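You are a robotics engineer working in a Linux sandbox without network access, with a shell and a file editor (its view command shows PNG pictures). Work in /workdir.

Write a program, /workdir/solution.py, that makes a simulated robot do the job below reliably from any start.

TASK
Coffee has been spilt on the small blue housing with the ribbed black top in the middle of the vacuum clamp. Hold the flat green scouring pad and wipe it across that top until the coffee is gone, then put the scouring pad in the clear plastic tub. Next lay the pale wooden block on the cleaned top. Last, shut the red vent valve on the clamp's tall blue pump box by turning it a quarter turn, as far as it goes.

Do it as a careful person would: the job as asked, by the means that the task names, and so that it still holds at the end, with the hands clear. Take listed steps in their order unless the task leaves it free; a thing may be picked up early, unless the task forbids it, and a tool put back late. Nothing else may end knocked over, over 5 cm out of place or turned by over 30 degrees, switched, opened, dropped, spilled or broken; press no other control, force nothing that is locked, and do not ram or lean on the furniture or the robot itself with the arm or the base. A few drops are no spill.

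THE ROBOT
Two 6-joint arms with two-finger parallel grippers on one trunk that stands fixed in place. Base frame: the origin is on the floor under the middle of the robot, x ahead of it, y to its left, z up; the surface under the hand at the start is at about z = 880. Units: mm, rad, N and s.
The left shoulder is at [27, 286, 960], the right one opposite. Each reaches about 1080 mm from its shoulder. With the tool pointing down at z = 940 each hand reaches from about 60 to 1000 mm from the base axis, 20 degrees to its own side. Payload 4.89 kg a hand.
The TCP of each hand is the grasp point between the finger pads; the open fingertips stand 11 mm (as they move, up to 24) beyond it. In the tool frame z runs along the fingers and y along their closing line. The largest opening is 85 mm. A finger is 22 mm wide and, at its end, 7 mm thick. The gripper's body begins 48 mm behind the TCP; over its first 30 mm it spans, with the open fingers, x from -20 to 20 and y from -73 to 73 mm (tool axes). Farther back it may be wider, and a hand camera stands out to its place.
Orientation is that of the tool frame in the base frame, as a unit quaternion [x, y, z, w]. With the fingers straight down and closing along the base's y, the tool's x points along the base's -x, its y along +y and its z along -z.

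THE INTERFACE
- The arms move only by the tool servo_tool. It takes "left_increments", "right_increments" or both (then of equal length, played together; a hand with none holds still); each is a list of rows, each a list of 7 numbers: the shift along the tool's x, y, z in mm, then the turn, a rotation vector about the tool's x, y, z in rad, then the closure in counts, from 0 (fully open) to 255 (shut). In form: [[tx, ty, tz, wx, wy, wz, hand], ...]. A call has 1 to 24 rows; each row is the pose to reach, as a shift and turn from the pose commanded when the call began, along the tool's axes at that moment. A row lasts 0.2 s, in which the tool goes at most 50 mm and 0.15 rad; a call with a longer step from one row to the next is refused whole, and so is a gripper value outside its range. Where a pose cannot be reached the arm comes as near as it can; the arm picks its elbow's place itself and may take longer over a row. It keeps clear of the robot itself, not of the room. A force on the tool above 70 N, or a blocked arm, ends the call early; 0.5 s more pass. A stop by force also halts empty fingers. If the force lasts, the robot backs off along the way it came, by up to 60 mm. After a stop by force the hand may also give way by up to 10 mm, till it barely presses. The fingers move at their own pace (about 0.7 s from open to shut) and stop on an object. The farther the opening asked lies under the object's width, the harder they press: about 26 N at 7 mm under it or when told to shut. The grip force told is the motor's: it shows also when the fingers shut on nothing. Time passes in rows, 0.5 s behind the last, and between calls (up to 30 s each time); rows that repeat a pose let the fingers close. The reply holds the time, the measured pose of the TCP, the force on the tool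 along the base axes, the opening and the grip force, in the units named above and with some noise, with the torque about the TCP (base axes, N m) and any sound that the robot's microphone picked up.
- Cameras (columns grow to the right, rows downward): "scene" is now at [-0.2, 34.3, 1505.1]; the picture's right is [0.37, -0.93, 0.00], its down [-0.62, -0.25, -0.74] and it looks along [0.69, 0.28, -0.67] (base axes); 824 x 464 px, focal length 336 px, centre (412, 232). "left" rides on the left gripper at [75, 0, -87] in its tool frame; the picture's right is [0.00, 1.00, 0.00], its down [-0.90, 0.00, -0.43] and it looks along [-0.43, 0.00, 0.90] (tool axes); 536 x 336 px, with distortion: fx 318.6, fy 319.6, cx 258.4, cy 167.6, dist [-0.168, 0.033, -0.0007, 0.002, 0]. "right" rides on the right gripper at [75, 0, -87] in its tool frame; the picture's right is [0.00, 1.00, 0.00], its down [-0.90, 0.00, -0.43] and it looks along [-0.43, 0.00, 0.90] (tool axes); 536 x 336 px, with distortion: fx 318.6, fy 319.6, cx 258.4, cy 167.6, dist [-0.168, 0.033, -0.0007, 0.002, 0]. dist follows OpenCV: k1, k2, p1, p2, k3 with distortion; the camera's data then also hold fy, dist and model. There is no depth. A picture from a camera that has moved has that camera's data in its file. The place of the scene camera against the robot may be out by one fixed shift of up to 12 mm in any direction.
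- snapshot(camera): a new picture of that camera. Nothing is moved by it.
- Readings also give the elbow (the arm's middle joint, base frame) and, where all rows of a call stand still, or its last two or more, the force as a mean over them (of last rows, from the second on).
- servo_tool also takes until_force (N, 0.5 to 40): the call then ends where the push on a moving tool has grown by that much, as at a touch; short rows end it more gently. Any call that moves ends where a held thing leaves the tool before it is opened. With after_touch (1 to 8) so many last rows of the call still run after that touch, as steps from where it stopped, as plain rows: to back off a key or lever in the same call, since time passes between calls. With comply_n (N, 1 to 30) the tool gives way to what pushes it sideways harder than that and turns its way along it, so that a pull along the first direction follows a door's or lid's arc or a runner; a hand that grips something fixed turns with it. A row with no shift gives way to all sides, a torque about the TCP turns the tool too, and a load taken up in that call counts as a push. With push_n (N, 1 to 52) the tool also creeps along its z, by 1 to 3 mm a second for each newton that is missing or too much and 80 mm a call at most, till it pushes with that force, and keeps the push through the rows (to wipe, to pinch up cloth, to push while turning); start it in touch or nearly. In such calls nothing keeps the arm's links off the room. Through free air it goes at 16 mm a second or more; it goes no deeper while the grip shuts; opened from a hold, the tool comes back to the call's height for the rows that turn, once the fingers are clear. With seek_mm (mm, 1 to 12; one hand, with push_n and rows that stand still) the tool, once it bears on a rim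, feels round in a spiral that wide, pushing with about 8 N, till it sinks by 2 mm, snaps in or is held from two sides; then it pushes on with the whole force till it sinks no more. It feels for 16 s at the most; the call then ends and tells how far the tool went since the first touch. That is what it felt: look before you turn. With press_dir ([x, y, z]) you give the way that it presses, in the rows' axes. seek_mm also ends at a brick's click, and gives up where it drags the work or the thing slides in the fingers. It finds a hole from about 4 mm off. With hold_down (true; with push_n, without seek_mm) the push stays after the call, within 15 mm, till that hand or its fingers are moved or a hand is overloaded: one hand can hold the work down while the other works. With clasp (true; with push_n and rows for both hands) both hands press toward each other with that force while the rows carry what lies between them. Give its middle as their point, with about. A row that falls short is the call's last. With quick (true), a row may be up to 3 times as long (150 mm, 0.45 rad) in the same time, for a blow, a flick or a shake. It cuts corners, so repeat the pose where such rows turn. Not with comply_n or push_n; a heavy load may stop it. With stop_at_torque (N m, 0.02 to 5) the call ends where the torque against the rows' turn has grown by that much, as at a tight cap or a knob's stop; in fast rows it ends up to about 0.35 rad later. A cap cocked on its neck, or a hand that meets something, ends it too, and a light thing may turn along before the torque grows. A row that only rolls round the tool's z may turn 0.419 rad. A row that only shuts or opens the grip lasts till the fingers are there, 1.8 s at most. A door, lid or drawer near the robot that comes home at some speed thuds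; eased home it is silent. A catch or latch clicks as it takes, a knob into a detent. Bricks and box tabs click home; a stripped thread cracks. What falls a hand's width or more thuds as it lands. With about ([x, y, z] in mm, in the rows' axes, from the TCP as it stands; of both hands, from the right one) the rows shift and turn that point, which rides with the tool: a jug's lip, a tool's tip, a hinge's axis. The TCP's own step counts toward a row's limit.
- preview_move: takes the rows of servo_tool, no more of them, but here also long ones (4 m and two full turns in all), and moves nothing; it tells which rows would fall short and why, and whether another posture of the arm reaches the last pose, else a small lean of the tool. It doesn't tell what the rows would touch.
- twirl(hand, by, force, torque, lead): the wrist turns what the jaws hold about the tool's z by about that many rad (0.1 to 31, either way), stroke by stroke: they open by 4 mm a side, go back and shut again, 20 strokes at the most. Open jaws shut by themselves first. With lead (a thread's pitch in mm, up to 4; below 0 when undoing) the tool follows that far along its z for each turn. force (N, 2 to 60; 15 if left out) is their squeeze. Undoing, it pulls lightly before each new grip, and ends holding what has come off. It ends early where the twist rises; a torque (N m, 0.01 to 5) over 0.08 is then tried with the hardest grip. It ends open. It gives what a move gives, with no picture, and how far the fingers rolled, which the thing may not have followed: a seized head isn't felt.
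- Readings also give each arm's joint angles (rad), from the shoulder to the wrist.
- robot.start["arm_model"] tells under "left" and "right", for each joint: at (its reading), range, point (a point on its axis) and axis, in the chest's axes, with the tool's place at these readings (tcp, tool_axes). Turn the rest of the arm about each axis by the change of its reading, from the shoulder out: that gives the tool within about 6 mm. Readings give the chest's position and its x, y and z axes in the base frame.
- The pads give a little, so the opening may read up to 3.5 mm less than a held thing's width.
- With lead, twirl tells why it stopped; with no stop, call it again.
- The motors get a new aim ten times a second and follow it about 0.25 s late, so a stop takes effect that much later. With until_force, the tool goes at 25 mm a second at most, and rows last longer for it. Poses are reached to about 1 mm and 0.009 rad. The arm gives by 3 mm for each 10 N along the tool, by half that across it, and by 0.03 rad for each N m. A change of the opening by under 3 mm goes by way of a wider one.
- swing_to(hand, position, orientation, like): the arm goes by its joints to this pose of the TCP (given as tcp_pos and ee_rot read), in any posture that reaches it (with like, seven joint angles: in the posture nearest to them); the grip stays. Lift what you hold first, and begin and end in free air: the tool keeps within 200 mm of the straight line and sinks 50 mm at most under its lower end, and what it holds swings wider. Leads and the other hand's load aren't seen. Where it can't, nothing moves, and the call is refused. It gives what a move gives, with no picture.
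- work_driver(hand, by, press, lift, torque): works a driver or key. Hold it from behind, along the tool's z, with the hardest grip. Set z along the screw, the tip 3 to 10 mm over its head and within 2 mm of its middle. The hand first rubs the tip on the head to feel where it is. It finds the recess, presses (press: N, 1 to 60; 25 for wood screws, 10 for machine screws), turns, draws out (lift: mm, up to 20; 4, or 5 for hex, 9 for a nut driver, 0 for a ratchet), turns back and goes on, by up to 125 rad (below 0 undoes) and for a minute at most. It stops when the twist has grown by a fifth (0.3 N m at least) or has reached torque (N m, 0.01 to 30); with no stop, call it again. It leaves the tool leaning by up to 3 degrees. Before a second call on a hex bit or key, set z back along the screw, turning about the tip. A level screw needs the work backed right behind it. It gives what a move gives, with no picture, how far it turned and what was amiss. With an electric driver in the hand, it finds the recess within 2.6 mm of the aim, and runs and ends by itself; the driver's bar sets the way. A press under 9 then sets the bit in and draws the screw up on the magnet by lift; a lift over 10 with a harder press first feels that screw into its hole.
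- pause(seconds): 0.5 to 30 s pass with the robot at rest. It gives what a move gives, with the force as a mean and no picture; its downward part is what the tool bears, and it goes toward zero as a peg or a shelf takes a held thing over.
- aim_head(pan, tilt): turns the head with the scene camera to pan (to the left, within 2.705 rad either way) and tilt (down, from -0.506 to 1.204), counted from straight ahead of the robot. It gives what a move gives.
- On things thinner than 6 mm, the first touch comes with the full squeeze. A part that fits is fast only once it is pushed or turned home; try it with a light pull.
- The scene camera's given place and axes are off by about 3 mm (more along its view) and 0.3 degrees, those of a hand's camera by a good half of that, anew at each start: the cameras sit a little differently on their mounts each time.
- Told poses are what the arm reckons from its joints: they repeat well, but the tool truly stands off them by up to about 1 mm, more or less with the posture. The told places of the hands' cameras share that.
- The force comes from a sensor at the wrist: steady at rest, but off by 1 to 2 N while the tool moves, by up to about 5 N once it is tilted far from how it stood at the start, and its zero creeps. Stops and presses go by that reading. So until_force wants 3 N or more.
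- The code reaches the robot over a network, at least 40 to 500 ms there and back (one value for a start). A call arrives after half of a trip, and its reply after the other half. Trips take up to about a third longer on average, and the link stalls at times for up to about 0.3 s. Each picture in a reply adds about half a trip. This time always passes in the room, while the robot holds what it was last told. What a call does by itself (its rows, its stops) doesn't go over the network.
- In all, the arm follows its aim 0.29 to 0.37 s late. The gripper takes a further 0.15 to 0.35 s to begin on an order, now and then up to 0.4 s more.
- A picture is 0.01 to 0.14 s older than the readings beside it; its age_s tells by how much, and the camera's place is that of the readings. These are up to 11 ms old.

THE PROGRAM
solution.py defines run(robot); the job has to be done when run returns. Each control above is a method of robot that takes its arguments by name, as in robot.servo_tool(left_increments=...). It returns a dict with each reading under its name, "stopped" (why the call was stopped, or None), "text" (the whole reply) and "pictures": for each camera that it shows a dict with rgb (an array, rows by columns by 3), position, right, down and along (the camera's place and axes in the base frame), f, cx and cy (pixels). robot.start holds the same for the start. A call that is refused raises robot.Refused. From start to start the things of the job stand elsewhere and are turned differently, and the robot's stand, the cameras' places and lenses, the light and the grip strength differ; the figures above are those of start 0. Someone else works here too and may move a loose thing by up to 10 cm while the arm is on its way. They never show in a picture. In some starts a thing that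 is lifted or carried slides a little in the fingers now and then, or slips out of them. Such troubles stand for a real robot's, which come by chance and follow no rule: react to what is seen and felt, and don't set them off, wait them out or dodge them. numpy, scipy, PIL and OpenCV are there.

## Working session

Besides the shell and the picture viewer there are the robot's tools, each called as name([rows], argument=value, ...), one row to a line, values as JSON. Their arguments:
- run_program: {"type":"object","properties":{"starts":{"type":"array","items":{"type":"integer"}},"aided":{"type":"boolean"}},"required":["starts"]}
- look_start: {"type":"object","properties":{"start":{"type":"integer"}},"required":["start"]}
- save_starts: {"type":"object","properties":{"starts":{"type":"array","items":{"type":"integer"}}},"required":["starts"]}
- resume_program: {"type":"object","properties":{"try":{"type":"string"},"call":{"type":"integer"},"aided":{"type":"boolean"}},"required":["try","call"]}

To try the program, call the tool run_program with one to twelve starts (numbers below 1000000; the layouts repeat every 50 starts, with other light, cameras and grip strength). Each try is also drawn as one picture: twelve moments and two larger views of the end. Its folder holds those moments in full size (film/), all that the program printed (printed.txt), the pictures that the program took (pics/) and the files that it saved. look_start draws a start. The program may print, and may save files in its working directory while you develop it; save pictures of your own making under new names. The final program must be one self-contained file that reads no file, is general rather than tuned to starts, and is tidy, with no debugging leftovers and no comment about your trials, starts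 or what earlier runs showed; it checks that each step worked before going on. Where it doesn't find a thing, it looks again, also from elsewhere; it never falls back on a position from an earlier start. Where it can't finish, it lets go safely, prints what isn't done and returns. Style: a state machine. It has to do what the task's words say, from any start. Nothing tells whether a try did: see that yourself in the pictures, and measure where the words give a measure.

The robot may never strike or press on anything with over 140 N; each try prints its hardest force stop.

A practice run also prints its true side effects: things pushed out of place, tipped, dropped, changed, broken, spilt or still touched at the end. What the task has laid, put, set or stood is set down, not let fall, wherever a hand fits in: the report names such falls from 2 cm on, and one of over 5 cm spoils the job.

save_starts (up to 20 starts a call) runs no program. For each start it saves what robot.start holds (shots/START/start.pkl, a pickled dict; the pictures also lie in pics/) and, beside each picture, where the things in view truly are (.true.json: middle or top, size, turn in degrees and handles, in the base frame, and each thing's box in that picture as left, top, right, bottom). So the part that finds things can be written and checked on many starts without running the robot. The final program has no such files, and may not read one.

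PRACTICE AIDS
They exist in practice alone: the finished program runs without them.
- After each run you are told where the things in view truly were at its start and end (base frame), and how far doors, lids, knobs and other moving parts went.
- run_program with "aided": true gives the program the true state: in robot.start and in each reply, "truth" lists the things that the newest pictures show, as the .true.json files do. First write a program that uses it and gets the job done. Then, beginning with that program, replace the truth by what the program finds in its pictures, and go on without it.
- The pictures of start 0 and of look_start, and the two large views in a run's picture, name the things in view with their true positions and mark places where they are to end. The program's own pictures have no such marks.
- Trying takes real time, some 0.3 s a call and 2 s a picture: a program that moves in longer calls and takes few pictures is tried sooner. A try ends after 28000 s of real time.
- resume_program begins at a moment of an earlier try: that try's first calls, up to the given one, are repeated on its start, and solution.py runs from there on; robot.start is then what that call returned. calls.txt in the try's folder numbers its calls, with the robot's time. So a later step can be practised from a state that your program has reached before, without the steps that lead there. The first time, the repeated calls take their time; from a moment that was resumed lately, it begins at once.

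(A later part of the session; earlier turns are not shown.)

```bash
cd /workdir; cat > summ.py <<'E'
import json,pickle,glob,os
for s in sorted(int(x) for x in os.listdir('shots')):
    d=pickle.load(open(f'shots/{s}/start.pkl','rb'))
    T={}
    for c in ['left','right','scene']:
        for t in json.load(open(f'shots/{s}/pics/000_{c}.true.json'))['things']:
            T[t['name']]=t
    print('==',s,'L',d['left_tcp_pos'],'R',d['right_tcp_pos'],d['head pan, tilt'],d['chest position'], d['pictures']['scene']['position'],d['pictures']['scene']['f'])
    for n,t in sorted(T.items()):
        print('    ',n,t.get('centre',t.get('top')),t.get('size'),t.get('yaw'),t.get('axis',''),t.get('now',''),t.get('foot_top_z',''),t.get('handles',''))
E
python3 summ.py
```

```text
== 0 L [435.4, 188.4, 1252.3] R [369.7, -119.0, 1260.9] [0.38, 0.735] [-0.0, 0.0, 960.2] [-2.0000e-01  3.4300e+01  1.5051e+03] 336.0
     pine offcut [774.0, 148.0, 898.0] [152.0, 60.0, 36.0] -127.0   [880.0, 916.0] 
     plastic drip tub [365.0, 391.0, 905.0] [160.0, 120.0, 50.0] -28.0   [880.0, 930.0] 
     scouring pad [460.0, 170.0, 885.0] [150.0, 100.0, 9.0] 171.0   [880.0, 889.0] 
     vacuum clamp pod [508.0, -160.0, 965.0] [140.0, 140.0] -90.0    
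     vacuum clamp switch [333.0, -80.0, 916.0] None None [0.0, -1.0, 0.0] 0.0  [[333.0, -80.0, 921.0]]
     vacuum clamp vent valve [773.0, -210.0, 1061.0] None None [0.0, 0.0, -1.0] 90.0  [[773.0, -210.0, 1069.0]]
== 1 L [367.6, 125.9, 1300.7] R [363.6, -134.6, 1267.0] [0.255, 0.916] [0.1, 0.1, 960.1] [  -6.7   20.6 1489.3] 347.1
     pine offcut [755.0, 115.0, 898.0] [152.0, 60.0, 36.0] -13.0   [880.0, 916.0] 
     plastic drip tub [525.0, 329.0, 905.0] [160.0, 120.0, 50.0] 31.0   [880.0, 930.0] 
     scouring pad [389.0, 108.0, 885.0] [150.0, 100.0, 9.0] -176.0   [880.0, 889.0] 
     vacuum clamp pod [558.0, -210.0, 965.0] [140.0, 140.0] -90.0    
     vacuum clamp switch [383.0, -130.0, 916.0] None None [0.0, -1.0, 0.0] 0.0  [[383.0, -130.0, 921.0]]
     vacuum clamp vent valve [823.0, -260.0, 1061.0] None None [0.0, 0.0, -1.0] 90.0  [[823.0, -260.0, 1069.0]]
== 2 L [367.6, 123.0, 1302.7] R [363.1, -137.7, 1303.6] [0.124, 0.614] [0.1, 0.0, 959.9] [  11.    12.  1516.7] 311.7
     pine offcut [845.0, 88.0, 898.0] [152.0, 60.0, 36.0] -158.0   [880.0, 916.0] 
     plastic drip tub [565.0, 362.0, 905.0] [160.0, 120.0, 50.0] 84.0   [880.0, 930.0] 
     scouring pad [542.0, 144.0, 885.0] [150.0, 100.0, 9.0] 103.0   [880.0, 889.0] 
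     vacuum clamp pod [508.0, -160.0, 965.0] [140.0, 140.0] -90.0    
     vacuum clamp switch [333.0, -80.0, 916.0] None None [0.0, -1.0, 0.0] 0.0  [[333.0, -80.0, 921.0]]
     vacuum clamp vent valve [773.0, -210.0, 1061.0] None None [0.0, 0.0, -1.0] 90.0  [[773.0, -210.0, 1069.0]]
== 3 L [368.0, 123.2, 1277.4] R [496.9, -259.1, 1242.6] [-0.157, 0.73] [0.0, -0.1, 960.0] [   5.6  -14.5 1505.7] 311.1
     pine offcut [759.0, 52.0, 898.0] [152.0, 60.0, 36.0] -3.0   [880.0, 916.0] 
     plastic drip tub [607.0, 329.0, 905.0] [160.0, 120.0, 50.0] -167.0   [880.0, 930.0] 
     scouring pad [398.0, 178.0, 885.0] [150.0, 100.0, 9.0] 24.0   [880.0, 889.0] 
     vacuum clamp pod [558.0, -210.0, 965.0] [140.0, 140.0] -90.0    
     vacuum clamp switch [383.0, -130.0, 916.0] None None [0.0, -1.0, 0.0] 0.0  [[383.0, -130.0, 921.0]]
     vacuum clamp vent valve [823.0, -260.0, 1061.0] None None [0.0, 0.0, -1.0] 90.0  [[823.0, -260.0, 1069.0]]
== 4 L [382.0, 69.4, 1284.5] R [414.8, -229.6, 1272.2] [-0.232, 0.855] [0.1, 0.1, 959.9] [  -2.5  -19.7 1494.3] 377.2
     pine offcut [417.0, 50.0, 898.0] [152.0, 60.0, 36.0] 87.0   [880.0, 916.0] 
     plastic drip tub [572.0, 186.0, 905.0] [160.0, 120.0, 50.0] 155.0   [880.0, 930.0] 
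     scouring pad [320.0, 163.0, 885.0] [150.0, 100.0, 9.0] 90.0   [880.0, 889.0] 
     vacuum clamp pod [508.0, -260.0, 965.0] [140.0, 140.0] -90.0    
     vacuum clamp switch [333.0, -180.0, 916.0] None None [0.0, -1.0, 0.0] 0.0  [[333.0, -180.0, 921.0]]
     vacuum clamp vent valve [773.0, -310.0, 1061.0] None None [0.0, 0.0, -1.0] 90.0  [[773.0, -310.0, 1069.0]]
== 5 L [428.7, 202.6, 1235.3] R [350.3, -166.7, 1304.2] [-0.028, 0.878] [0.0, 0.0, 960.0] [  -1.6   -2.5 1492.5] 321.0
     pine offcut [796.0, 58.0, 898.0] [152.0, 60.0, 36.0] 94.0   [880.0, 916.0] 
     plastic drip tub [507.0, 293.0, 905.0] [160.0, 120.0, 50.0] 179.0   [880.0, 930.0] 
     scouring pad [432.0, 87.0, 885.0] [150.0, 100.0, 9.0] 103.0   [880.0, 889.0] 
     vacuum clamp pod [508.0, -160.0, 965.0] [140.0, 140.0] -90.0    
     vacuum clamp switch [333.0, -80.0, 916.0] None None [0.0, -1.0, 0.0] 0.0  [[333.0, -80.0, 921.0]]
     vacuum clamp vent valve [773.0, -210.0, 1061.0] None None [0.0, 0.0, -1.0] 90.0  [[773.0, -210.0, 1069.0]]
== 6 L [503.5, 246.6, 1233.2] R [458.2, -123.8, 1210.4] [0.26, 0.897] [0.2, 0.1, 960.0] [  -5.7   21.4 1490.9] 342.5
     cabinet hinge [711.0, 385.0, 891.0] [34.0, 60.0, 14.0] -90.0   [884.0, 897.0] 
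     cabinet hinge arm [783.0, 351.0, 904.0] None None [-1.0, 0.02, 0.0] -0.0  [[782.0, 341.0, 904.0]]
     pine offcut [516.0, 96.0, 898.0] [152.0, 60.0, 36.0] 143.0   [880.0, 916.0] 
     plastic drip tub [543.0, 349.0, 905.0] [160.0, 120.0, 50.0] 180.0   [880.0, 930.0] 
     scouring pad [318.0, 317.0, 885.0] [150.0, 100.0, 9.0] -63.0   [880.0, 889.0] 
     vacuum clamp pod [458.0, -160.0, 965.0] [140.0, 140.0] -90.0    
     vacuum clamp switch [283.0, -80.0, 916.0] None None [0.0, -1.0, 0.0] 0.0  [[283.0, -80.0, 921.0]]
     vacuum clamp vent valve [723.0, -210.0, 1061.0] None None [0.0, 0.0, -1.0] 90.0  [[723.0, -210.0, 1069.0]]
== 7 L [426.1, 208.2, 1250.7] R [349.8, -166.8, 1306.5] [0.271, 0.932] [-0.0, 0.0, 960.1] [  -8.    21.6 1488.1] 364.8
     pine offcut [365.0, 223.0, 898.0] [152.0, 60.0, 36.0] 153.0   [880.0, 916.0] 
     plastic drip tub [450.0, 387.0, 905.0] [160.0, 120.0, 50.0] 166.0   [880.0, 930.0] 
     scouring pad [353.0, 15.0, 885.0] [150.0, 100.0, 9.0] -141.0   [880.0, 889.0] 
     vacuum clamp pod [458.0, -210.0, 965.0] [140.0, 140.0] -90.0    
     vacuum clamp switch [283.0, -130.0, 916.0] None None [0.0, -1.0, 0.0] 0.0  [[283.0, -130.0, 921.0]]
     vacuum clamp vent valve [723.0, -260.0, 1061.0] None None [0.0, 0.0, -1.0] 90.0  [[723.0, -260.0, 1069.0]]
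== 8 L [430.9, 197.9, 1267.1] R [359.5, -145.5, 1278.0] [0.084, 0.757] [0.1, 0.0, 960.0] [   5.     7.7 1503.1] 295.2
     pine offcut [550.0, 66.0, 898.0] [152.0, 60.0, 36.0] 65.0   [880.0, 916.0] 
     plastic drip tub [645.0, 320.0, 905.0] [160.0, 120.0, 50.0] 178.0   [880.0, 930.0] 
     scouring pad [394.0, 156.0, 885.0] [150.0, 100.0, 9.0] 57.0   [880.0, 889.0] 
     vacuum clamp pod [558.0, -160.0, 965.0] [140.0, 140.0] -90.0    
     vacuum clamp switch [383.0, -80.0, 916.0] None None [0.0, -1.0, 0.0] 0.0  [[383.0, -80.0, 921.0]]
== 9 L [432.4, 195.6, 1247.8] R [444.8, -163.9, 1250.9] [-0.012, 0.675] [0.1, 0.0, 960.0] [ 9.2000e+00 -1.1000e+00  1.5107e+03] 368.4
     pine offcut [517.0, 88.0, 898.0] [152.0, 60.0, 36.0] -84.0   [880.0, 916.0] 
     plastic drip tub [669.0, 131.0, 905.0] [160.0, 120.0, 50.0] 177.0   [880.0, 930.0] 
     scouring pad [419.0, 343.0, 885.0] [150.0, 100.0, 9.0] 83.0   [880.0, 889.0] 
     vacuum clamp pod [508.0, -210.0, 965.0] [140.0, 140.0] -90.0    
     vacuum clamp switch [333.0, -130.0, 916.0] None None [0.0, -1.0, 0.0] 0.0  [[333.0, -130.0, 921.0]]
     vacuum clamp vent valve [773.0, -260.0, 1061.0] None None [0.0, 0.0, -1.0] 90.0  [[773.0, -260.0, 1069.0]]
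== 10 L [487.2, 277.2, 1229.8] R [516.0, -218.5, 1209.9] [0.408, 0.747] [-0.0, 0.1, 960.0] [  -1.8   36.6 1504.1] 318.7
     pine offcut [773.0, 57.0, 898.0] [152.0, 60.0, 36.0] 115.0   [880.0, 916.0] 
     plastic drip tub [488.0, 481.0, 905.0] [160.0, 120.0, 50.0] -65.0   [880.0, 930.0] 
     scouring pad [412.0, 103.0, 885.0] [150.0, 100.0, 9.0] -61.0   [880.0, 889.0] 
     vacuum clamp pod [558.0, -160.0, 965.0] [140.0, 140.0] -90.0    
     vacuum clamp switch [383.0, -80.0, 916.0] None None [0.0, -1.0, 0.0] 0.0  [[383.0, -80.0, 921.0]]
     vacuum clamp vent valve [823.0, -210.0, 1061.0] None None [0.0, 0.0, -1.0] 90.0  [[823.0, -210.0, 1069.0]]
== 11 L [337.0, 193.4, 1299.8] R [366.2, -128.7, 1256.9] [0.157, 0.867] [-0.1, -0.1, 960.1] [  -2.    13.3 1493.4] 363.3
     pine offcut [527.0, 117.0, 898.0] [152.0, 60.0, 36.0] 114.0   [880.0, 916.0] 
     plastic drip tub [533.0, 530.0, 905.0] [160.0, 120.0, 50.0] 20.0   [880.0, 930.0] 
     scouring pad [346.0, 114.0, 885.0] [150.0, 100.0, 9.0] -35.0   [880.0, 889.0] 
     vacuum clamp pod [508.0, -210.0, 965.0] [140.0, 140.0] -90.0    
     vacuum clamp switch [333.0, -130.0, 916.0] None None [0.0, -1.0, 0.0] 0.0  [[333.0, -130.0, 921.0]]
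     vacuum clamp vent valve [773.0, -260.0, 1061.0] None None [0.0, 0.0, -1.0] 90.0  [[773.0, -260.0, 1069.0]]
== 12 L [366.8, 126.0, 1304.0] R [490.2, -271.4, 1246.9] [-0.079, 0.836] [0.1, 0.1, 959.9] [ 7.0000e-01 -6.8000e+00  1.4961e+03] 341.4
     pine offcut [790.0, -76.0, 898.0] [152.0, 60.0, 36.0] -5.0   [880.0, 916.0] 
     plastic drip tub [426.0, 315.0, 905.0] [160.0, 120.0, 50.0] -159.0   [880.0, 930.0] 
     scouring pad [391.0, 111.0, 885.0] [150.0, 100.0, 9.0] -103.0   [880.0, 889.0] 
     vacuum clamp pod [458.0, -260.0, 965.0] [140.0, 140.0] -90.0    
     vacuum clamp switch [283.0, -180.0, 916.0] None None [0.0, -1.0, 0.0] 0.0  [[283.0, -180.0, 921.0]]
     vacuum clamp vent valve [723.0, -310.0, 1061.0] None None [0.0, 0.0, -1.0] 90.0  [[723.0, -310.0, 1069.0]]
== 13 L [431.1, 198.9, 1273.7] R [351.0, -164.4, 1289.7] [0.164, 0.918] [-0.0, -0.0, 960.0] [  -5.2   13.3 1489.2] 338.5
     pine offcut [659.0, 100.0, 898.0] [152.0, 60.0, 36.0] -45.0   [880.0, 916.0] 
     plastic drip tub [434.0, 543.0, 905.0] [160.0, 120.0, 50.0] 22.0   [880.0, 930.0] 
     scouring pad [353.0, 120.0, 885.0] [150.0, 100.0, 9.0] -28.0   [880.0, 889.0] 
     vacuum clamp pod [458.0, -210.0, 965.0] [140.0, 140.0] -90.0    
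     vacuum clamp switch [283.0, -130.0, 916.0] None None [0.0, -1.0, 0.0] 0.0  [[283.0, -130.0, 921.0]]
     vacuum clamp vent valve [723.0, -260.0, 1061.0] None None [0.0, 0.0, -1.0] 90.0  [[723.0, -260.0, 1069.0]]
== 14 L [484.1, 282.6, 1234.1] R [372.4, -109.3, 1268.5] [0.201, 0.798] [0.1, -0.0, 960.1] [1.3000e+00 1.7700e+01 1.4995e+03] 302.8
     cabinet hinge [711.0, 384.0, 891.0] [34.0, 60.0, 14.0] -90.0   [884.0, 897.0] 
     cabinet hinge arm [712.0, 450.0, 904.0] None None [-1.0, -0.02, 0.0] -0.0  [[712.0, 440.0, 904.0]]
     pine offcut [543.0, 212.0, 898.0] [152.0, 60.0, 36.0] 21.0   [880.0, 916.0] 
     plastic drip tub [371.0, 413.0, 905.0] [160.0, 120.0, 50.0] -74.0   [880.0, 930.0] 
     scouring pad [360.0, 191.0, 885.0] [150.0, 100.0, 9.0] 74.0   [880.0, 889.0] 
     vacuum clamp pod [458.0, -160.0, 965.0] [140.0, 140.0] -90.0    
     vacuum clamp switch [283.0, -80.0, 916.0] None None [0.0, -1.0, 0.0] 0.0  [[283.0, -80.0, 921.0]]
     vacuum clamp vent valve [723.0, -210.0, 1061.0] None None [0.0, 0.0, -1.0] 90.0  [[723.0, -210.0, 1069.0]]
== 15 L [350.7, 165.6, 1313.2] R [353.2, -160.9, 1285.5] [0.253, 0.922] [-0.0, -0.2, 960.2] [  -7.1   20.5 1488.8] 361.8
     pine offcut [651.0, 49.0, 898.0] [152.0, 60.0, 36.0] -7.0   [880.0, 916.0] 
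     plastic drip tub [512.0, 436.0, 905.0] [160.0, 120.0, 50.0] 0.0   [880.0, 930.0] 
     scouring pad [393.0, 240.0, 885.0] [150.0, 100.0, 9.0] -26.0   [880.0, 889.0] 
     vacuum clamp pod [558.0, -210.0, 965.0] [140.0, 140.0] -90.0    
     vacuum clamp switch [383.0, -130.0, 916.0] None None [0.0, -1.0, 0.0] 0.0  [[383.0, -130.0, 921.0]]
     vacuum clamp vent valve [823.0, -260.0, 1061.0] None None [0.0, 0.0, -1.0] 90.0  [[823.0, -260.0, 1069.0]]
== 16 L [349.2, 170.3, 1280.0] R [422.2, -215.6, 1255.8] [0.026, 0.723] [0.1, -0.1, 960.0] [   7.1    2.5 1506.3] 310.5
     pine offcut [615.0, 144.0, 898.0] [152.0, 60.0, 36.0] -151.0   [880.0, 916.0] 
     plastic drip tub [408.0, 398.0, 905.0] [160.0, 120.0, 50.0] 68.0   [880.0, 930.0] 
     scouring pad [396.0, 33.0, 885.0] [150.0, 100.0, 9.0] -87.0   [880.0, 889.0] 
     vacuum clamp pod [558.0, -210.0, 965.0] [140.0, 140.0] -90.0    
     vacuum clamp switch [383.0, -130.0, 916.0] None None [0.0, -1.0, 0.0] 0.0  [[383.0, -130.0, 921.0]]
     vacuum clamp vent valve [823.0, -260.0, 1061.0] None None [0.0, 0.0, -1.0] 90.0  [[823.0, -260.0, 1069.0]]
== 17 L [370.7, 114.9, 1299.9] R [338.7, -189.8, 1306.1] [0.187, 0.904] [-0.1, 0.2, 959.9] [  -4.6   15.4 1490.4] 344.6
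     pine offcut [431.0, 110.0, 898.0] [152.0, 60.0, 36.0] 51.0   [880.0, 916.0] 
     plastic drip tub [495.0, 362.0, 905.0] [160.0, 120.0, 50.0] -11.0   [880.0, 930.0] 
     scouring pad [270.0, 92.0, 885.0] [150.0, 100.0, 9.0] 90.0   [880.0, 889.0] 
     vacuum clamp pod [458.0, -260.0, 965.0] [140.0, 140.0] -90.0    
     vacuum clamp switch [283.0, -180.0, 916.0] None None [0.0, -1.0, 0.0] 0.0  [[283.0, -180.0, 921.0]]
     vacuum clamp vent valve [723.0, -310.0, 1061.0] None None [0.0, 0.0, -1.0] 90.0  [[723.0, -310.0, 1069.0]]
== 18 L [360.9, 142.4, 1272.1] R [437.0, -184.1, 1257.2] [0.131, 0.808] [0.0, 0.0, 960.1] [   1.8   11.5 1498.5] 330.2
     pine offcut [491.0, 284.0, 898.0] [152.0, 60.0, 36.0] -3.0   [880.0, 916.0] 
     plastic drip tub [520.0, 557.0, 905.0] [160.0, 120.0, 50.0] 8.0   [880.0, 930.0] 
     scouring pad [475.0, 64.0, 885.0] [150.0, 100.0, 9.0] 178.0   [880.0, 889.0] 
     vacuum clamp pod [508.0, -210.0, 965.0] [140.0, 140.0] -90.0    
     vacuum clamp switch [333.0, -130.0, 916.0] None None [0.0, -1.0, 0.0] 0.0  [[333.0, -130.0, 921.0]]
     vacuum clamp vent valve [773.0, -260.0, 1061.0] None None [0.0, 0.0, -1.0] 90.0  [[773.0, -260.0, 1069.0]]
== 19 L [337.4, 191.7, 1300.0] R [365.6, -130.2, 1281.9] [0.298, 0.695] [-0.1, 0.0, 960.2] [   4.2   27.7 1509. ] 312.3
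     pine offcut [660.0, 37.0, 898.0] [152.0, 60.0, 36.0] -14.0   [880.0, 916.0] 
     plastic drip tub [492.0, 574.0, 905.0] [160.0, 120.0, 50.0] 114.0   [880.0, 930.0] 
     scouring pad [399.0, 164.0, 885.0] [150.0, 100.0, 9.0] 34.0   [880.0, 889.0] 
     vacuum clamp pod [558.0, -210.0, 965.0] [140.0, 140.0] -90.0    
     vacuum clamp switch [383.0, -130.0, 916.0] None None [0.0, -1.0, 0.0] 0.0  [[383.0, -130.0, 921.0]]
     vacuum clamp vent valve [823.0, -260.0, 1061.0] None None [0.0, 0.0, -1.0] 90.0  [[823.0, -260.0, 1069.0]]
== 20 L [461.3, 318.7, 1261.5] R [379.1, -84.1, 1267.4] [0.356, 0.967] [0.0, -0.1, 960.2] [ -12.5   27.4 1485.2] 378.9
     cabinet hinge arm [712.0, 349.0, 904.0] None None [-1.0, 0.0, 0.0] -0.0  [[712.0, 339.0, 904.0]]
     pine offcut [552.0, 119.0, 898.0] [152.0, 60.0, 36.0] 143.0   [880.0, 916.0] 
     plastic drip tub [486.0, 526.0, 905.0] [160.0, 120.0, 50.0] 170.0   [880.0, 930.0] 
     scouring pad [292.0, 253.0, 884.0] [150.0, 100.0, 9.0] 126.0   [880.0, 889.0] 
     vacuum clamp pod [458.0, -160.0, 965.0] [140.0, 140.0] -90.0    
     vacuum clamp switch [283.0, -80.0, 916.0] None None [0.0, -1.0, 0.0] 0.0  [[283.0, -80.0, 921.0]]
     vacuum clamp vent valve [723.0, -210.0, 1061.0] None None [0.0, 0.0, -1.0] 90.0  [[723.0, -210.0, 1069.0]]
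== 21 L [357.6, 150.3, 1298.4] R [360.8, -142.6, 1282.0] [0.253, 0.66] [-0.1, -0.2, 960.0] [   6.9   24.  1512.2] 361.8
     pine offcut [826.0, 124.0, 898.0] [152.0, 60.0, 36.0] 112.0   [880.0, 916.0] 
     plastic drip tub [575.0, 379.0, 905.0] [160.0, 120.0, 50.0] -46.0   [880.0, 930.0] 
     scouring pad [580.0, 71.0, 885.0] [150.0, 100.0, 9.0] 90.0   [880.0, 889.0] 
     vacuum clamp pod [558.0, -160.0, 965.0] [140.0, 140.0] -90.0    
     vacuum clamp switch [383.0, -80.0, 916.0] None None [0.0, -1.0, 0.0] 0.0  [[383.0, -80.0, 921.0]]
     vacuum clamp vent valve [823.0, -210.0, 1061.0] None None [0.0, 0.0, -1.0] 90.0  [[823.0, -210.0, 1069.0]]
== 22 L [351.6, 164.9, 1327.5] R [373.8, -104.2, 1295.8] [0.218, 0.935] [-0.1, 0.2, 960.0] [  -7.2   17.5 1487.7] 294.8
     pine offcut [689.0, 137.0, 898.0] [152.0, 60.0, 36.0] -111.0   [880.0, 916.0] 
     plastic drip tub [322.0, 463.0, 905.0] [160.0, 120.0, 50.0] 44.0   [880.0, 930.0] 
     scouring pad [439.0, 262.0, 885.0] [150.0, 100.0, 9.0] 104.0   [880.0, 889.0] 
     vacuum clamp pod [458.0, -160.0, 965.0] [140.0, 140.0] -90.0    
     vacuum clamp switch [283.0, -80.0, 916.0] None None [0.0, -1.0, 0.0] 0.0  [[283.0, -80.0, 921.0]]
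     vacuum clamp vent valve [723.0, -210.0, 1061.0] None None [0.0, 0.0, -1.0] 90.0  [[723.0, -210.0, 1069.0]]
== 23 L [344.7, 178.6, 1308.8] R [456.5, -129.8, 1210.3] [0.037, 0.705] [-0.0, 0.1, 960.0] [   7.8    3.5 1507.9] 331.4
     pine offcut [412.0, 181.0, 898.0] [152.0, 60.0, 36.0] 77.0   [880.0, 916.0] 
     plastic drip tub [545.0, 523.0, 905.0] [160.0, 120.0, 50.0] 2.0   [880.0, 930.0] 
     scouring pad [347.0, 408.0, 885.0] [150.0, 100.0, 9.0] 96.0   [880.0, 889.0] 
     vacuum clamp pod [458.0, -210.0, 965.0] [140.0, 140.0] -90.0    
     vacuum clamp switch [283.0, -130.0, 916.0] None None [0.0, -1.0, 0.0] 0.0  [[283.0, -130.0, 921.0]]
     vacuum clamp vent valve [723.0, -260.0, 1061.0] None None [0.0, 0.0, -1.0] 90.0  [[723.0, -260.0, 1069.0]]
== 24 L [451.7, 332.2, 1244.2] R [380.0, -77.9, 1251.2] [0.476, 0.742] [-0.1, -0.1, 959.9] [  -4.1   42.2 1504.5] 300.2
     cabinet hinge [711.0, 384.0, 891.0] [34.0, 60.0, 14.0] -90.0   [884.0, 897.0] 
     cabinet hinge arm [712.0, 450.0, 904.0] None None [-1.0, -0.02, 0.0] -0.0  [[712.0, 440.0, 904.0]]
     pine offcut [626.0, 146.0, 898.0] [152.0, 60.0, 36.0] -154.0   [880.0, 916.0] 
     plastic drip tub [517.0, 648.0, 905.0] [160.0, 120.0, 50.0] -64.0   [880.0, 930.0] 
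     scouring pad [337.0, 377.0, 885.0] [150.0, 100.0, 9.0] -71.0   [880.0, 889.0] 
     screw box [798.0, 590.0, 1367.0] [96.0, 64.0, 54.0] -93.0   [1340.0, 1394.0] 
     vacuum clamp pod [458.0, -160.0, 965.0] [140.0, 140.0] -90.0    
     vacuum clamp switch [283.0, -80.0, 916.0] None None [0.0, -1.0, 0.0] 0.0  [[283.0, -80.0, 921.0]]
     vacuum clamp vent valve [723.0, -210.0, 1061.0] None None [0.0, 0.0, -1.0] 90.0  [[723.0, -210.0, 1069.0]]
== 25 L [435.0, 189.5, 1269.4] R [432.5, -194.0, 1267.5] [0.094, 0.853] [-0.1, 0.0, 959.9] [-5.0000e-01  8.1000e+00  1.4946e+03] 379.2
     pine offcut [619.0, 212.0, 898.0] [152.0, 60.0, 36.0] -48.0   [880.0, 916.0] 
     plastic drip tub [487.0, 457.0, 905.0] [160.0, 120.0, 50.0] -173.0   [880.0, 930.0] 
     scouring pad [418.0, 172.0, 885.0] [150.0, 100.0, 9.0] 54.0   [880.0, 889.0] 
     vacuum clamp pod [558.0, -210.0, 965.0] [140.0, 140.0] -90.0    
     vacuum clamp switch [383.0, -130.0, 916.0] None None [0.0, -1.0, 0.0] 0.0  [[383.0, -130.0, 921.0]]
     vacuum clamp vent valve [823.0, -260.0, 1061.0] None None [0.0, 0.0, -1.0] 90.0  [[823.0, -260.0, 1069.0]]
== 26 L [349.4, 320.6, 1314.9] R [384.7, -52.7, 1230.9] [0.274, 0.792] [-0.1, 0.1, 960.0] [1.0000e-01 2.4200e+01 1.4999e+03] 381.8
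     pine offcut [584.0, 276.0, 898.0] [152.0, 60.0, 36.0] 81.0   [880.0, 916.0] 
     plastic drip tub [531.0, 674.0, 905.0] [160.0, 120.0, 50.0] -157.0   [880.0, 930.0] 
     scouring pad [340.0, 439.0, 885.0] [150.0, 100.0, 9.0] -82.0   [880.0, 889.0] 
     vacuum clamp pod [508.0, -160.0, 965.0] [140.0, 140.0] -90.0    
     vacuum clamp switch [333.0, -80.0, 916.0] None None [0.0, -1.0, 0.0] 0.0  [[333.0, -80.0, 921.0]]
     vacuum clamp vent valve [773.0, -210.0, 1061.0] None None [0.0, 0.0, -1.0] 90.0  [[773.0, -210.0, 1069.0]]
== 27 L [351.4, 164.9, 1313.7] R [345.5, -177.1, 1314.7] [0.119, 0.829] [-0.1, 0.0, 960.0] [8.0000e-01 1.0300e+01 1.4967e+03] 342.6
     pine offcut [811.0, 50.0, 898.0] [152.0, 60.0, 36.0] 145.0   [880.0, 916.0] 
     plastic drip tub [472.0, 461.0, 905.0] [160.0, 120.0, 50.0] 137.0   [880.0, 930.0] 
     scouring pad [619.0, 58.0, 885.0] [150.0, 100.0, 9.0] 85.0   [880.0, 889.0] 
     vacuum clamp pod [558.0, -160.0, 965.0] [140.0, 140.0] -90.0    
     vacuum clamp switch [383.0, -80.0, 916.0] None None [0.0, -1.0, 0.0] 0.0  [[383.0, -80.0, 921.0]]
     vacuum clamp vent valve [823.0, -210.0, 1061.0] None None [0.0, 0.0, -1.0] 90.0  [[823.0, -210.0, 1069.0]]
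== 28 L [420.7, 218.1, 1278.7] R [521.9, -204.8, 1210.0] [0.213, 0.958] [-0.1, 0.1, 959.9] [  -8.7   16.7 1486. ] 312.0
     pine offcut [444.0, 56.0, 898.0] [152.0, 60.0, 36.0] 172.0   [880.0, 916.0] 
     plastic drip tub [546.0, 336.0, 905.0] [160.0, 120.0, 50.0] 30.0   [880.0, 930.0] 
     scouring pad [339.0, 202.0, 885.0] [150.0, 100.0, 9.0] 136.0   [880.0, 889.0] 
     vacuum clamp plug [897.0, -230.0, 1000.0] [36.0, 40.0, 43.0] -90.0   [980.0, 1020.0] 
     vacuum clamp pod [458.0, -160.0, 965.0] [140.0, 140.0] -90.0    
     vacuum clamp switch [283.0, -80.0, 916.0] None None [0.0, -1.0, 0.0] 0.0  [[283.0, -80.0, 921.0]]
     vacuum clamp vent valve [723.0, -210.0, 1061.0] None None [0.0, 0.0, -1.0] 90.0  [[723.0, -210.0, 1069.0]]
== 29 L [358.3, 149.4, 1295.6] R [412.7, -232.4, 1269.3] [0.047, 0.817] [0.1, 0.2, 960.0] [   2.     4.1 1497.8] 308.8
     pine offcut [826.0, 116.0, 898.0] [152.0, 60.0, 36.0] -174.0   [880.0, 916.0] 
     plastic drip tub [507.0, 506.0, 905.0] [160.0, 120.0, 50.0] -90.0   [880.0, 930.0] 
     scouring pad [345.0, 12.0, 885.0] [150.0, 100.0, 9.0] 178.0   [880.0, 889.0] 
     vacuum clamp pod [508.0, -260.0, 965.0] [140.0, 140.0] -90.0    
     vacuum clamp switch [333.0, -180.0, 916.0] None None [0.0, -1.0, 0.0] 0.0  [[333.0, -180.0, 921.0]]
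     vacuum clamp vent valve [773.0, -310.0, 1061.0] None None [0.0, 0.0, -1.0] 90.0  [[773.0, -310.0, 1069.0]]
== 30 L [528.3, 380.7, 1240.4] R [371.6, -111.4, 1278.4] [0.103, 0.871] [-0.0, -0.0, 959.9] [  -1.6    8.7 1493. ] 295.8
     cabinet hinge [783.0, 336.0, 891.0] [34.0, 60.0, 14.0] -91.0   [884.0, 897.0] 
     cabinet hinge arm [783.0, 301.0, 904.0] None None [-1.0, 0.02, 0.0] -0.0  [[783.0, 291.0, 904.0]]
     hinge tray [783.0, 410.0, 900.0] [360.0, 240.0, 40.0] -90.0   [880.0, 920.0] 
     pine offcut [589.0, 271.0, 898.0] [152.0, 60.0, 36.0] -72.0   [880.0, 916.0] 
     plastic drip tub [539.0, 550.0, 905.0] [160.0, 120.0, 50.0] -28.0   [880.0, 930.0] 
     scouring pad [402.0, 273.0, 885.0] [150.0, 100.0, 9.0] -4.0   [880.0, 889.0] 
     vacuum clamp pod [458.0, -210.0, 965.0] [140.0, 140.0] -90.0    
     vacuum clamp switch [283.0, -130.0, 916.0] None None [0.0, -1.0, 0.0] 0.0  [[283.0, -130.0, 921.0]]
     vacuum clamp vent valve [723.0, -260.0, 1061.0] None None [0.0, 0.0, -1.0] 90.0  [[723.0, -260.0, 1069.0]]
== 31 L [355.5, 155.5, 1273.4] R [354.5, -157.2, 1302.5] [0.059, 0.644] [-0.0, 0.1, 960.0] [  10.4    5.8 1513.7] 281.1
     pine offcut [813.0, 116.0, 898.0] [152.0, 60.0, 36.0] -7.0   [880.0, 916.0] 
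     plastic drip tub [534.0, 545.0, 905.0] [160.0, 120.0, 50.0] 83.0   [880.0, 930.0] 
     scouring pad [446.0, 203.0, 885.0] [150.0, 100.0, 9.0] 64.0   [880.0, 889.0] 
     vacuum clamp pod [508.0, -260.0, 965.0] [140.0, 140.0] -90.0    
     vacuum clamp switch [333.0, -180.0, 916.0] None None [0.0, -1.0, 0.0] 0.0  [[333.0, -180.0, 921.0]]
     vacuum clamp vent valve [773.0, -310.0, 1061.0] None None [0.0, 0.0, -1.0] 90.0  [[773.0, -310.0, 1069.0]]
== 32 L [380.6, 75.8, 1237.3] R [434.9, -353.8, 1268.6] [-0.187, 0.831] [-0.0, -0.1, 959.9] [-2.0000e-01 -1.6200e+01  1.4966e+03] 357.2
     pine offcut [722.0, 14.0, 898.0] [152.0, 60.0, 36.0] -97.0   [880.0, 916.0] 
     plastic drip tub [561.0, 164.0, 905.0] [160.0, 120.0, 50.0] -159.0   [880.0, 930.0] 
     scouring pad [342.0, -1.0, 885.0] [150.0, 100.0, 9.0] 51.0   [880.0, 889.0] 
     vacuum clamp pod [508.0, -260.0, 965.0] [140.0, 140.0] -90.0    
     vacuum clamp switch [333.0, -180.0, 916.0] None None [0.0, -1.0, 0.0] 0.0  [[333.0, -180.0, 921.0]]
     vacuum clamp vent valve [773.0, -310.0, 1061.0] None None [0.0, 0.0, -1.0] 90.0  [[773.0, -310.0, 1069.0]]
== 33 L [374.1, 102.3, 1301.4] R [381.7, -281.5, 1336.3] [0.084, 0.864] [0.0, -0.0, 960.0] [-1.1000e+00  7.1000e+00  1.4936e+03] 367.0
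     pine offcut [783.0, 23.0, 898.0] [152.0, 60.0, 36.0] -59.0   [880.0, 916.0] 
     plastic drip tub [427.0, 256.0, 905.0] [160.0, 120.0, 50.0] -175.0   [880.0, 930.0] 
     scouring pad [435.0, 53.0, 885.0] [150.0, 100.0, 9.0] 48.0   [880.0, 889.0] 
     vacuum clamp pod [558.0, -260.0, 965.0] [140.0, 140.0] -90.0    
     vacuum clamp switch [383.0, -180.0, 916.0] None None [0.0, -1.0, 0.0] 0.0  [[383.0, -180.0, 921.0]]
     vacuum clamp vent valve [823.0, -310.0, 1061.0] None None [0.0, 0.0, -1.0] 90.0  [[823.0, -310.0, 1069.0]]
== 34 L [436.2, 185.6, 1263.1] R [365.7, -129.2, 1315.5] [0.305, 0.74] [0.0, 0.2, 960.1] [   2.    27.7 1504.6] 297.2
     pine offcut [640.0, 99.0, 898.0] [152.0, 60.0, 36.0] -153.0   [880.0, 916.0] 
     plastic drip tub [635.0, 425.0, 905.0] [160.0, 120.0, 50.0] 14.0   [880.0, 930.0] 
     scouring pad [451.0, 237.0, 885.0] [150.0, 100.0, 9.0] -166.0   [880.0, 889.0] 
     vacuum clamp pod [558.0, -210.0, 965.0] [140.0, 140.0] -90.0    
     vacuum clamp switch [383.0, -130.0, 916.0] None None [0.0, -1.0, 0.0] 0.0  [[383.0, -130.0, 921.0]]
     vacuum clamp vent valve [823.0, -260.0, 1061.0] None None [0.0, 0.0, -1.0] 90.0  [[823.0, -260.0, 1069.0]]
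== 35 L [355.5, 154.9, 1319.1] R [370.9, -113.8, 1306.7] [0.318, 0.922] [-0.0, -0.2, 960.1] [  -8.5   25.4 1488.9] 313.8
     pine offcut [721.0, 153.0, 898.0] [152.0, 60.0, 36.0] 122.0   [880.0, 916.0] 
     plastic drip tub [417.0, 395.0, 905.0] [160.0, 120.0, 50.0] -98.0   [880.0, 930.0] 
     scouring pad [394.0, 107.0, 885.0] [150.0, 100.0, 9.0] 41.0   [880.0, 889.0] 
     vacuum clamp pod [508.0, -160.0, 965.0] [140.0, 140.0] -90.0    
     vacuum clamp switch [333.0, -80.0, 916.0] None None [0.0, -1.0, 0.0] 0.0  [[333.0, -80.0, 921.0]]
     vacuum clamp vent valve [773.0, -210.0, 1061.0] None None [0.0, 0.0, -1.0] 90.0  [[773.0, -210.0, 1069.0]]
== 36 L [361.8, 139.8, 1289.7] R [426.4, -207.8, 1279.3] [-0.019, 0.862] [-0.0, -0.1, 960.0] [-7.0000e-01 -1.6000e+00  1.4938e+03] 361.5
     pine offcut [560.0, 37.0, 898.0] [152.0, 60.0, 36.0] 70.0   [880.0, 916.0] 
     plastic drip tub [530.0, 241.0, 905.0] [160.0, 120.0, 50.0] 36.0   [880.0, 930.0] 
     scouring pad [409.0, 416.0, 885.0] [150.0, 100.0, 9.0] -176.0   [880.0, 889.0] 
     vacuum clamp pod [458.0, -210.0, 965.0] [140.0, 140.0] -90.0    
     vacuum clamp switch [283.0, -130.0, 916.0] None None [0.0, -1.0, 0.0] 0.0  [[283.0, -130.0, 921.0]]
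     vacuum clamp vent valve [723.0, -260.0, 1061.0] None None [0.0, 0.0, -1.0] 90.0  [[723.0, -260.0, 1069.0]]
== 37 L [355.7, 156.4, 1306.3] R [480.9, -287.9, 1252.6] [-0.173, 0.803] [-0.0, 0.2, 960.1] [ 1.400e+00 -1.540e+01  1.499e+03] 326.0
     pine offcut [604.0, 48.0, 898.0] [152.0, 60.0, 36.0] -29.0   [880.0, 916.0] 
     plastic drip tub [522.0, 297.0, 905.0] [160.0, 120.0, 50.0] -19.0   [880.0, 930.0] 
     scouring pad [349.0, 80.0, 885.0] [150.0, 100.0, 9.0] -119.0   [880.0, 889.0] 
     vacuum clamp pod [458.0, -210.0, 965.0] [140.0, 140.0] -90.0    
     vacuum clamp switch [283.0, -130.0, 916.0] None None [0.0, -1.0, 0.0] 0.0  [[283.0, -130.0, 921.0]]
     vacuum clamp vent valve [723.0, -260.0, 1061.0] None None [0.0, 0.0, -1.0] 90.0  [[723.0, -260.0, 1069.0]]
== 38 L [442.8, 170.6, 1246.3] R [413.0, -232.2, 1266.8] [0.171, 0.845] [-0.1, -0.0, 960.1] [-9.0000e-01  1.4700e+01  1.4953e+03] 324.8
     pine offcut [640.0, -35.0, 898.0] [152.0, 60.0, 36.0] 101.0   [880.0, 916.0] 
     plastic drip tub [574.0, 358.0, 905.0] [160.0, 120.0, 50.0] -134.0   [880.0, 930.0] 
     scouring pad [416.0, 95.0, 885.0] [150.0, 100.0, 9.0] -162.0   [880.0, 889.0] 
     vacuum clamp pod [508.0, -260.0, 965.0] [140.0, 140.0] -90.0    
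     vacuum clamp switch [333.0, -180.0, 916.0] None None [0.0, -1.0, 0.0] 0.0  [[333.0, -180.0, 921.0]]
     vacuum clamp vent valve [773.0, -310.0, 1061.0] None None [0.0, 0.0, -1.0] 90.0  [[773.0, -310.0, 1069.0]]
== 39 L [360.5, 143.1, 1276.4] R [523.8, -339.8, 1231.1] [0.145, 0.826] [-0.0, -0.1, 960.1] [6.000e-01 1.260e+01 1.497e+03] 380.9
     pine offcut [788.0, 10.0, 898.0] [152.0, 60.0, 36.0] 142.0   [880.0, 916.0] 
     plastic drip tub [536.0, 388.0, 905.0] [160.0, 120.0, 50.0] 134.0   [880.0, 930.0] 
     scouring pad [370.0, 52.0, 885.0] [150.0, 100.0, 9.0] -130.0   [880.0, 889.0] 
     vacuum clamp pod [508.0, -260.0, 965.0] [140.0, 140.0] -90.0    
     vacuum clamp switch [333.0, -180.0, 916.0] None None [0.0, -1.0, 0.0] 0.0  [[333.0, -180.0, 921.0]]
     vacuum clamp vent valve [773.0, -310.0, 1061.0] None None [0.0, 0.0, -1.0] 90.0  [[773.0, -310.0, 1069.0]]
```

```bash
cd /workdir; cat > mont.py <<'E'
import sys,cv2,numpy as np
def mont(files,out,cols=2,scale=1.0,labels=None):
    ims=[cv2.imread(f) if isinstance(f,str) else f for f in files]
    ims=[cv2.resize(i,None,fx=scale,fy=scale,interpolation=cv2.INTER_AREA if scale<1 else cv2.INTER_CUBIC) for i in ims]
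    h=max(i.shape[0] for i in ims);w=max(i.shape[1] for i in ims)
    rows=(len(ims)+cols-1)//cols
    M=np.zeros((rows*h,cols*w,3),np.uint8)
    for k,i in enumerate(ims):
        i=i.copy()
        lab=labels[k] if labels else (files[k][-34:] if isinstance(files[k],str) else str(k))
        cv2.putText(i,lab,(3,12),0,0.4,(0,0,0),3);cv2.putText(i,lab,(3,12),0,0.4,(0,255,255),1)
        M[k//cols*h:k//cols*h+i.shape[0],k%cols*w:k%cols*w+i.shape[1]]=i
    cv2.imwrite(out,M)
if __name__=='__main__':
    mont(sys.argv[4:],sys.argv[1],int(sys.argv[2]),float(sys.argv[3]))
E
python3 mont.py /tmp/m.png 2 1 shots/{1,4,7,17,26,30}/pics/000_scene.png
```

```text
(no output)
```

View /tmp/m.png

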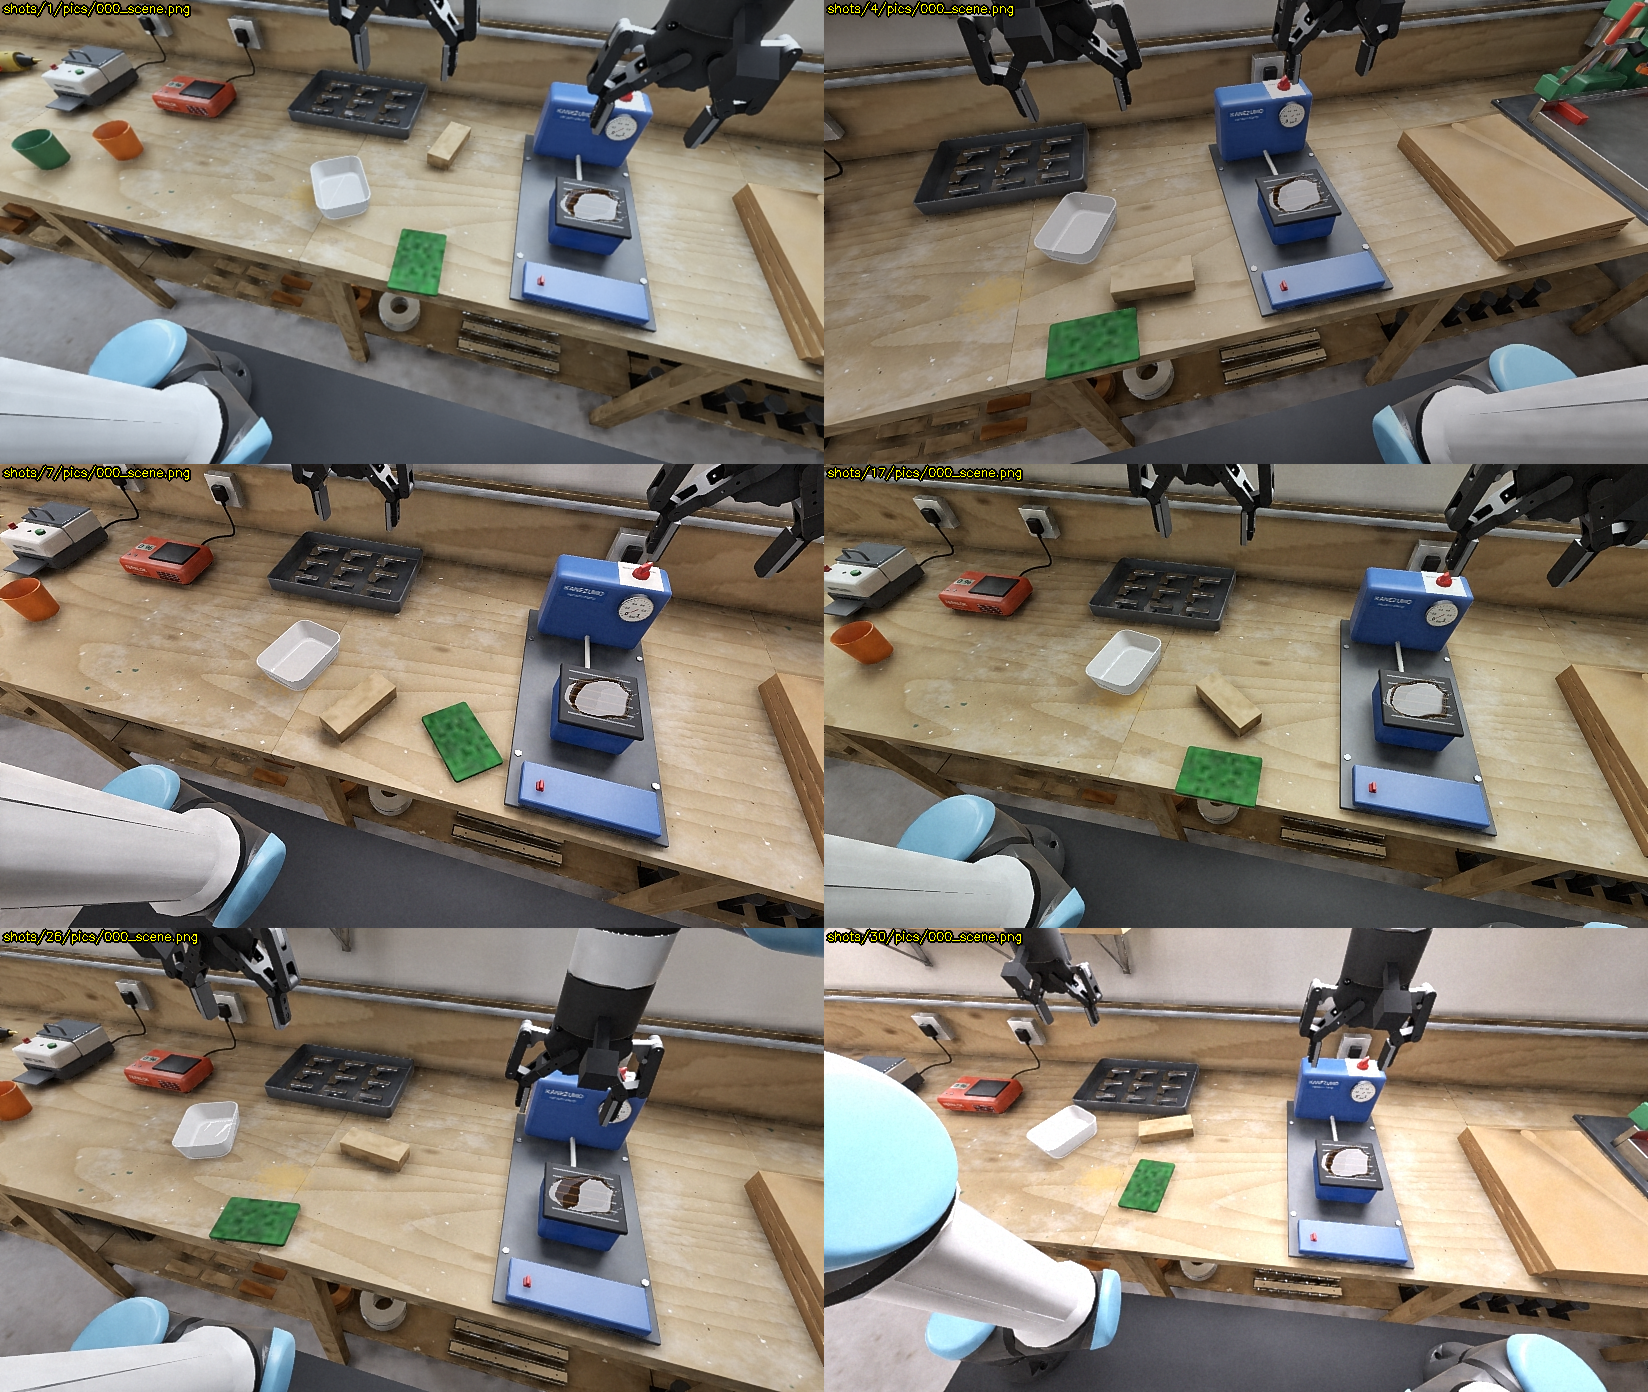

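```bash
cd /workdir; cat > lib0.py <<'E'
import numpy as np, cv2
from scipy.spatial.transform import Rotation as Rot

def down(yaw):
    """fingers down; yaw=0: closing along base y, camera on the robot's side"""
    return Rot.from_euler('z', yaw).as_matrix() @ np.diag([-1., 1., -1.])

def counts(w):
    return float(np.clip((85 - w) / 85 * 255, 0, 255))

class Rig:
    def __init__(s, robot):
        s.r = robot; s.last = robot.start
        s.grip = {h: (255. if robot.start[h+'_finger_force']>3 else counts(robot.start[h+'_grip_width'])) for h in ('left','right')}
        s.truth = {}
        s.note(robot.start)
    def note(s, rep):
        if 'left_tcp_pos' in rep: s.last = rep
        for t in rep.get('truth', []) or []:
            s.truth[t['name']] = t
        return rep
    def pose(s, h):
        return np.array(s.last[h + '_tcp_pos'], float), Rot.from_quat(s.last[h + '_ee_rot']).as_matrix()
    def show(s, h, tag=''):
        l = s.last
        print(tag, 't', l['t'], h, l[h + '_tcp_pos'], l[h+'_ee_rot'], 'F', l[h + '_wrist_force'], 'M', l[h+'_moment'], 'w', l[h + '_grip_width'], 'g', l[h + '_finger_force'], 'stop', l['stopped'])
    def rows(s, h, way, step=40., turn=0.13):
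        p0, R0 = s.pose(h)
        p, R = p0, R0
        out = []
        for q, Q in way:
            q = p if q is None else np.array(q, float); Q = R if Q is None else Q
            w = Rot.from_matrix(R.T @ Q).as_rotvec()
            n = max(1, int(np.ceil(max(np.linalg.norm(q - p) / step, np.linalg.norm(w) / turn))))
            for k in range(1, n + 1):
                out.append((p + (q - p) * k / n, R @ Rot.from_rotvec(w * k / n).as_matrix()))
            p, R = q, Q
        return out
    def play(s, h, poses, grips=None, **kw):
        for i in range(0, len(poses), 24):
            p0, R0 = s.pose(h)
            rows = [list(R0.T @ (q - p0)) + list(Rot.from_matrix(R0.T @ Q).as_rotvec()) + [s.grip[h] if grips is None else grips[i+k]] for k,(q, Q) in enumerate(poses[i:i + 24])]
            rep = s.note(s.r.servo_tool(**{h + '_increments': [[float(v) for v in r] for r in rows]}, **kw))
            if rep['stopped']: break
        if grips is not None: s.grip[h]=grips[-1]
        return rep
    def move(s, h, p=None, R=None, step=40., turn=0.13, **kw):
        return s.play(h, s.rows(h, [(p, R)], step, turn), **kw)
    def by(s,h,d,**kw):
        return s.move(h,s.pose(h)[0]+np.array(d,float),None,**kw)
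    def jaws(s, h, w, n=1, **kw):
        s.grip[h] = counts(w)
        return s.note(s.r.servo_tool(**{h + '_increments': [[0,0,0,0,0,0,s.grip[h]]]*n}, **kw))
    def snap(s, c):
        return s.note(s.r.snapshot(camera=c))['pictures'][c]
E
cat > e1.py <<'E'
def run(robot):
    g = Rig(robot)
    print(robot.start['truth'])
    pad = g.truth['scouring pad']
    c = np.array(pad['centre']); yaw = np.radians((pad['yaw']+90)%180-90)
    h='left'
    rep=g.move(h, c+[0,0,150], down(yaw)); g.show(h)
    print(rep['text'], list(rep.keys()), list(rep['pictures'].keys()))
    g.jaws(h,60); g.show(h)
    g.move(h, c+[0,0,40], down(yaw)); g.show(h)
    rep=g.move(h, c+[0,0,5], down(yaw),step=3,until_force=5); g.show(h)
    print(rep['text'])
    rep=g.jaws(h,60,n=8,push_n=15); g.show(h)
    print(rep['text'])
    g.snap('left');g.snap('scene')
    rep=g.jaws(h,0,n=10,push_n=15); g.show(h)
    print(rep['text'])
    g.snap('left');g.snap('scene')
    g.by(h,[0,0,80],step=15); g.show(h)
    g.snap('left');g.snap('scene')
    print(g.truth['scouring pad'])
E
cat lib0.py e1.py > solution.py
```

```text
(no output)
```

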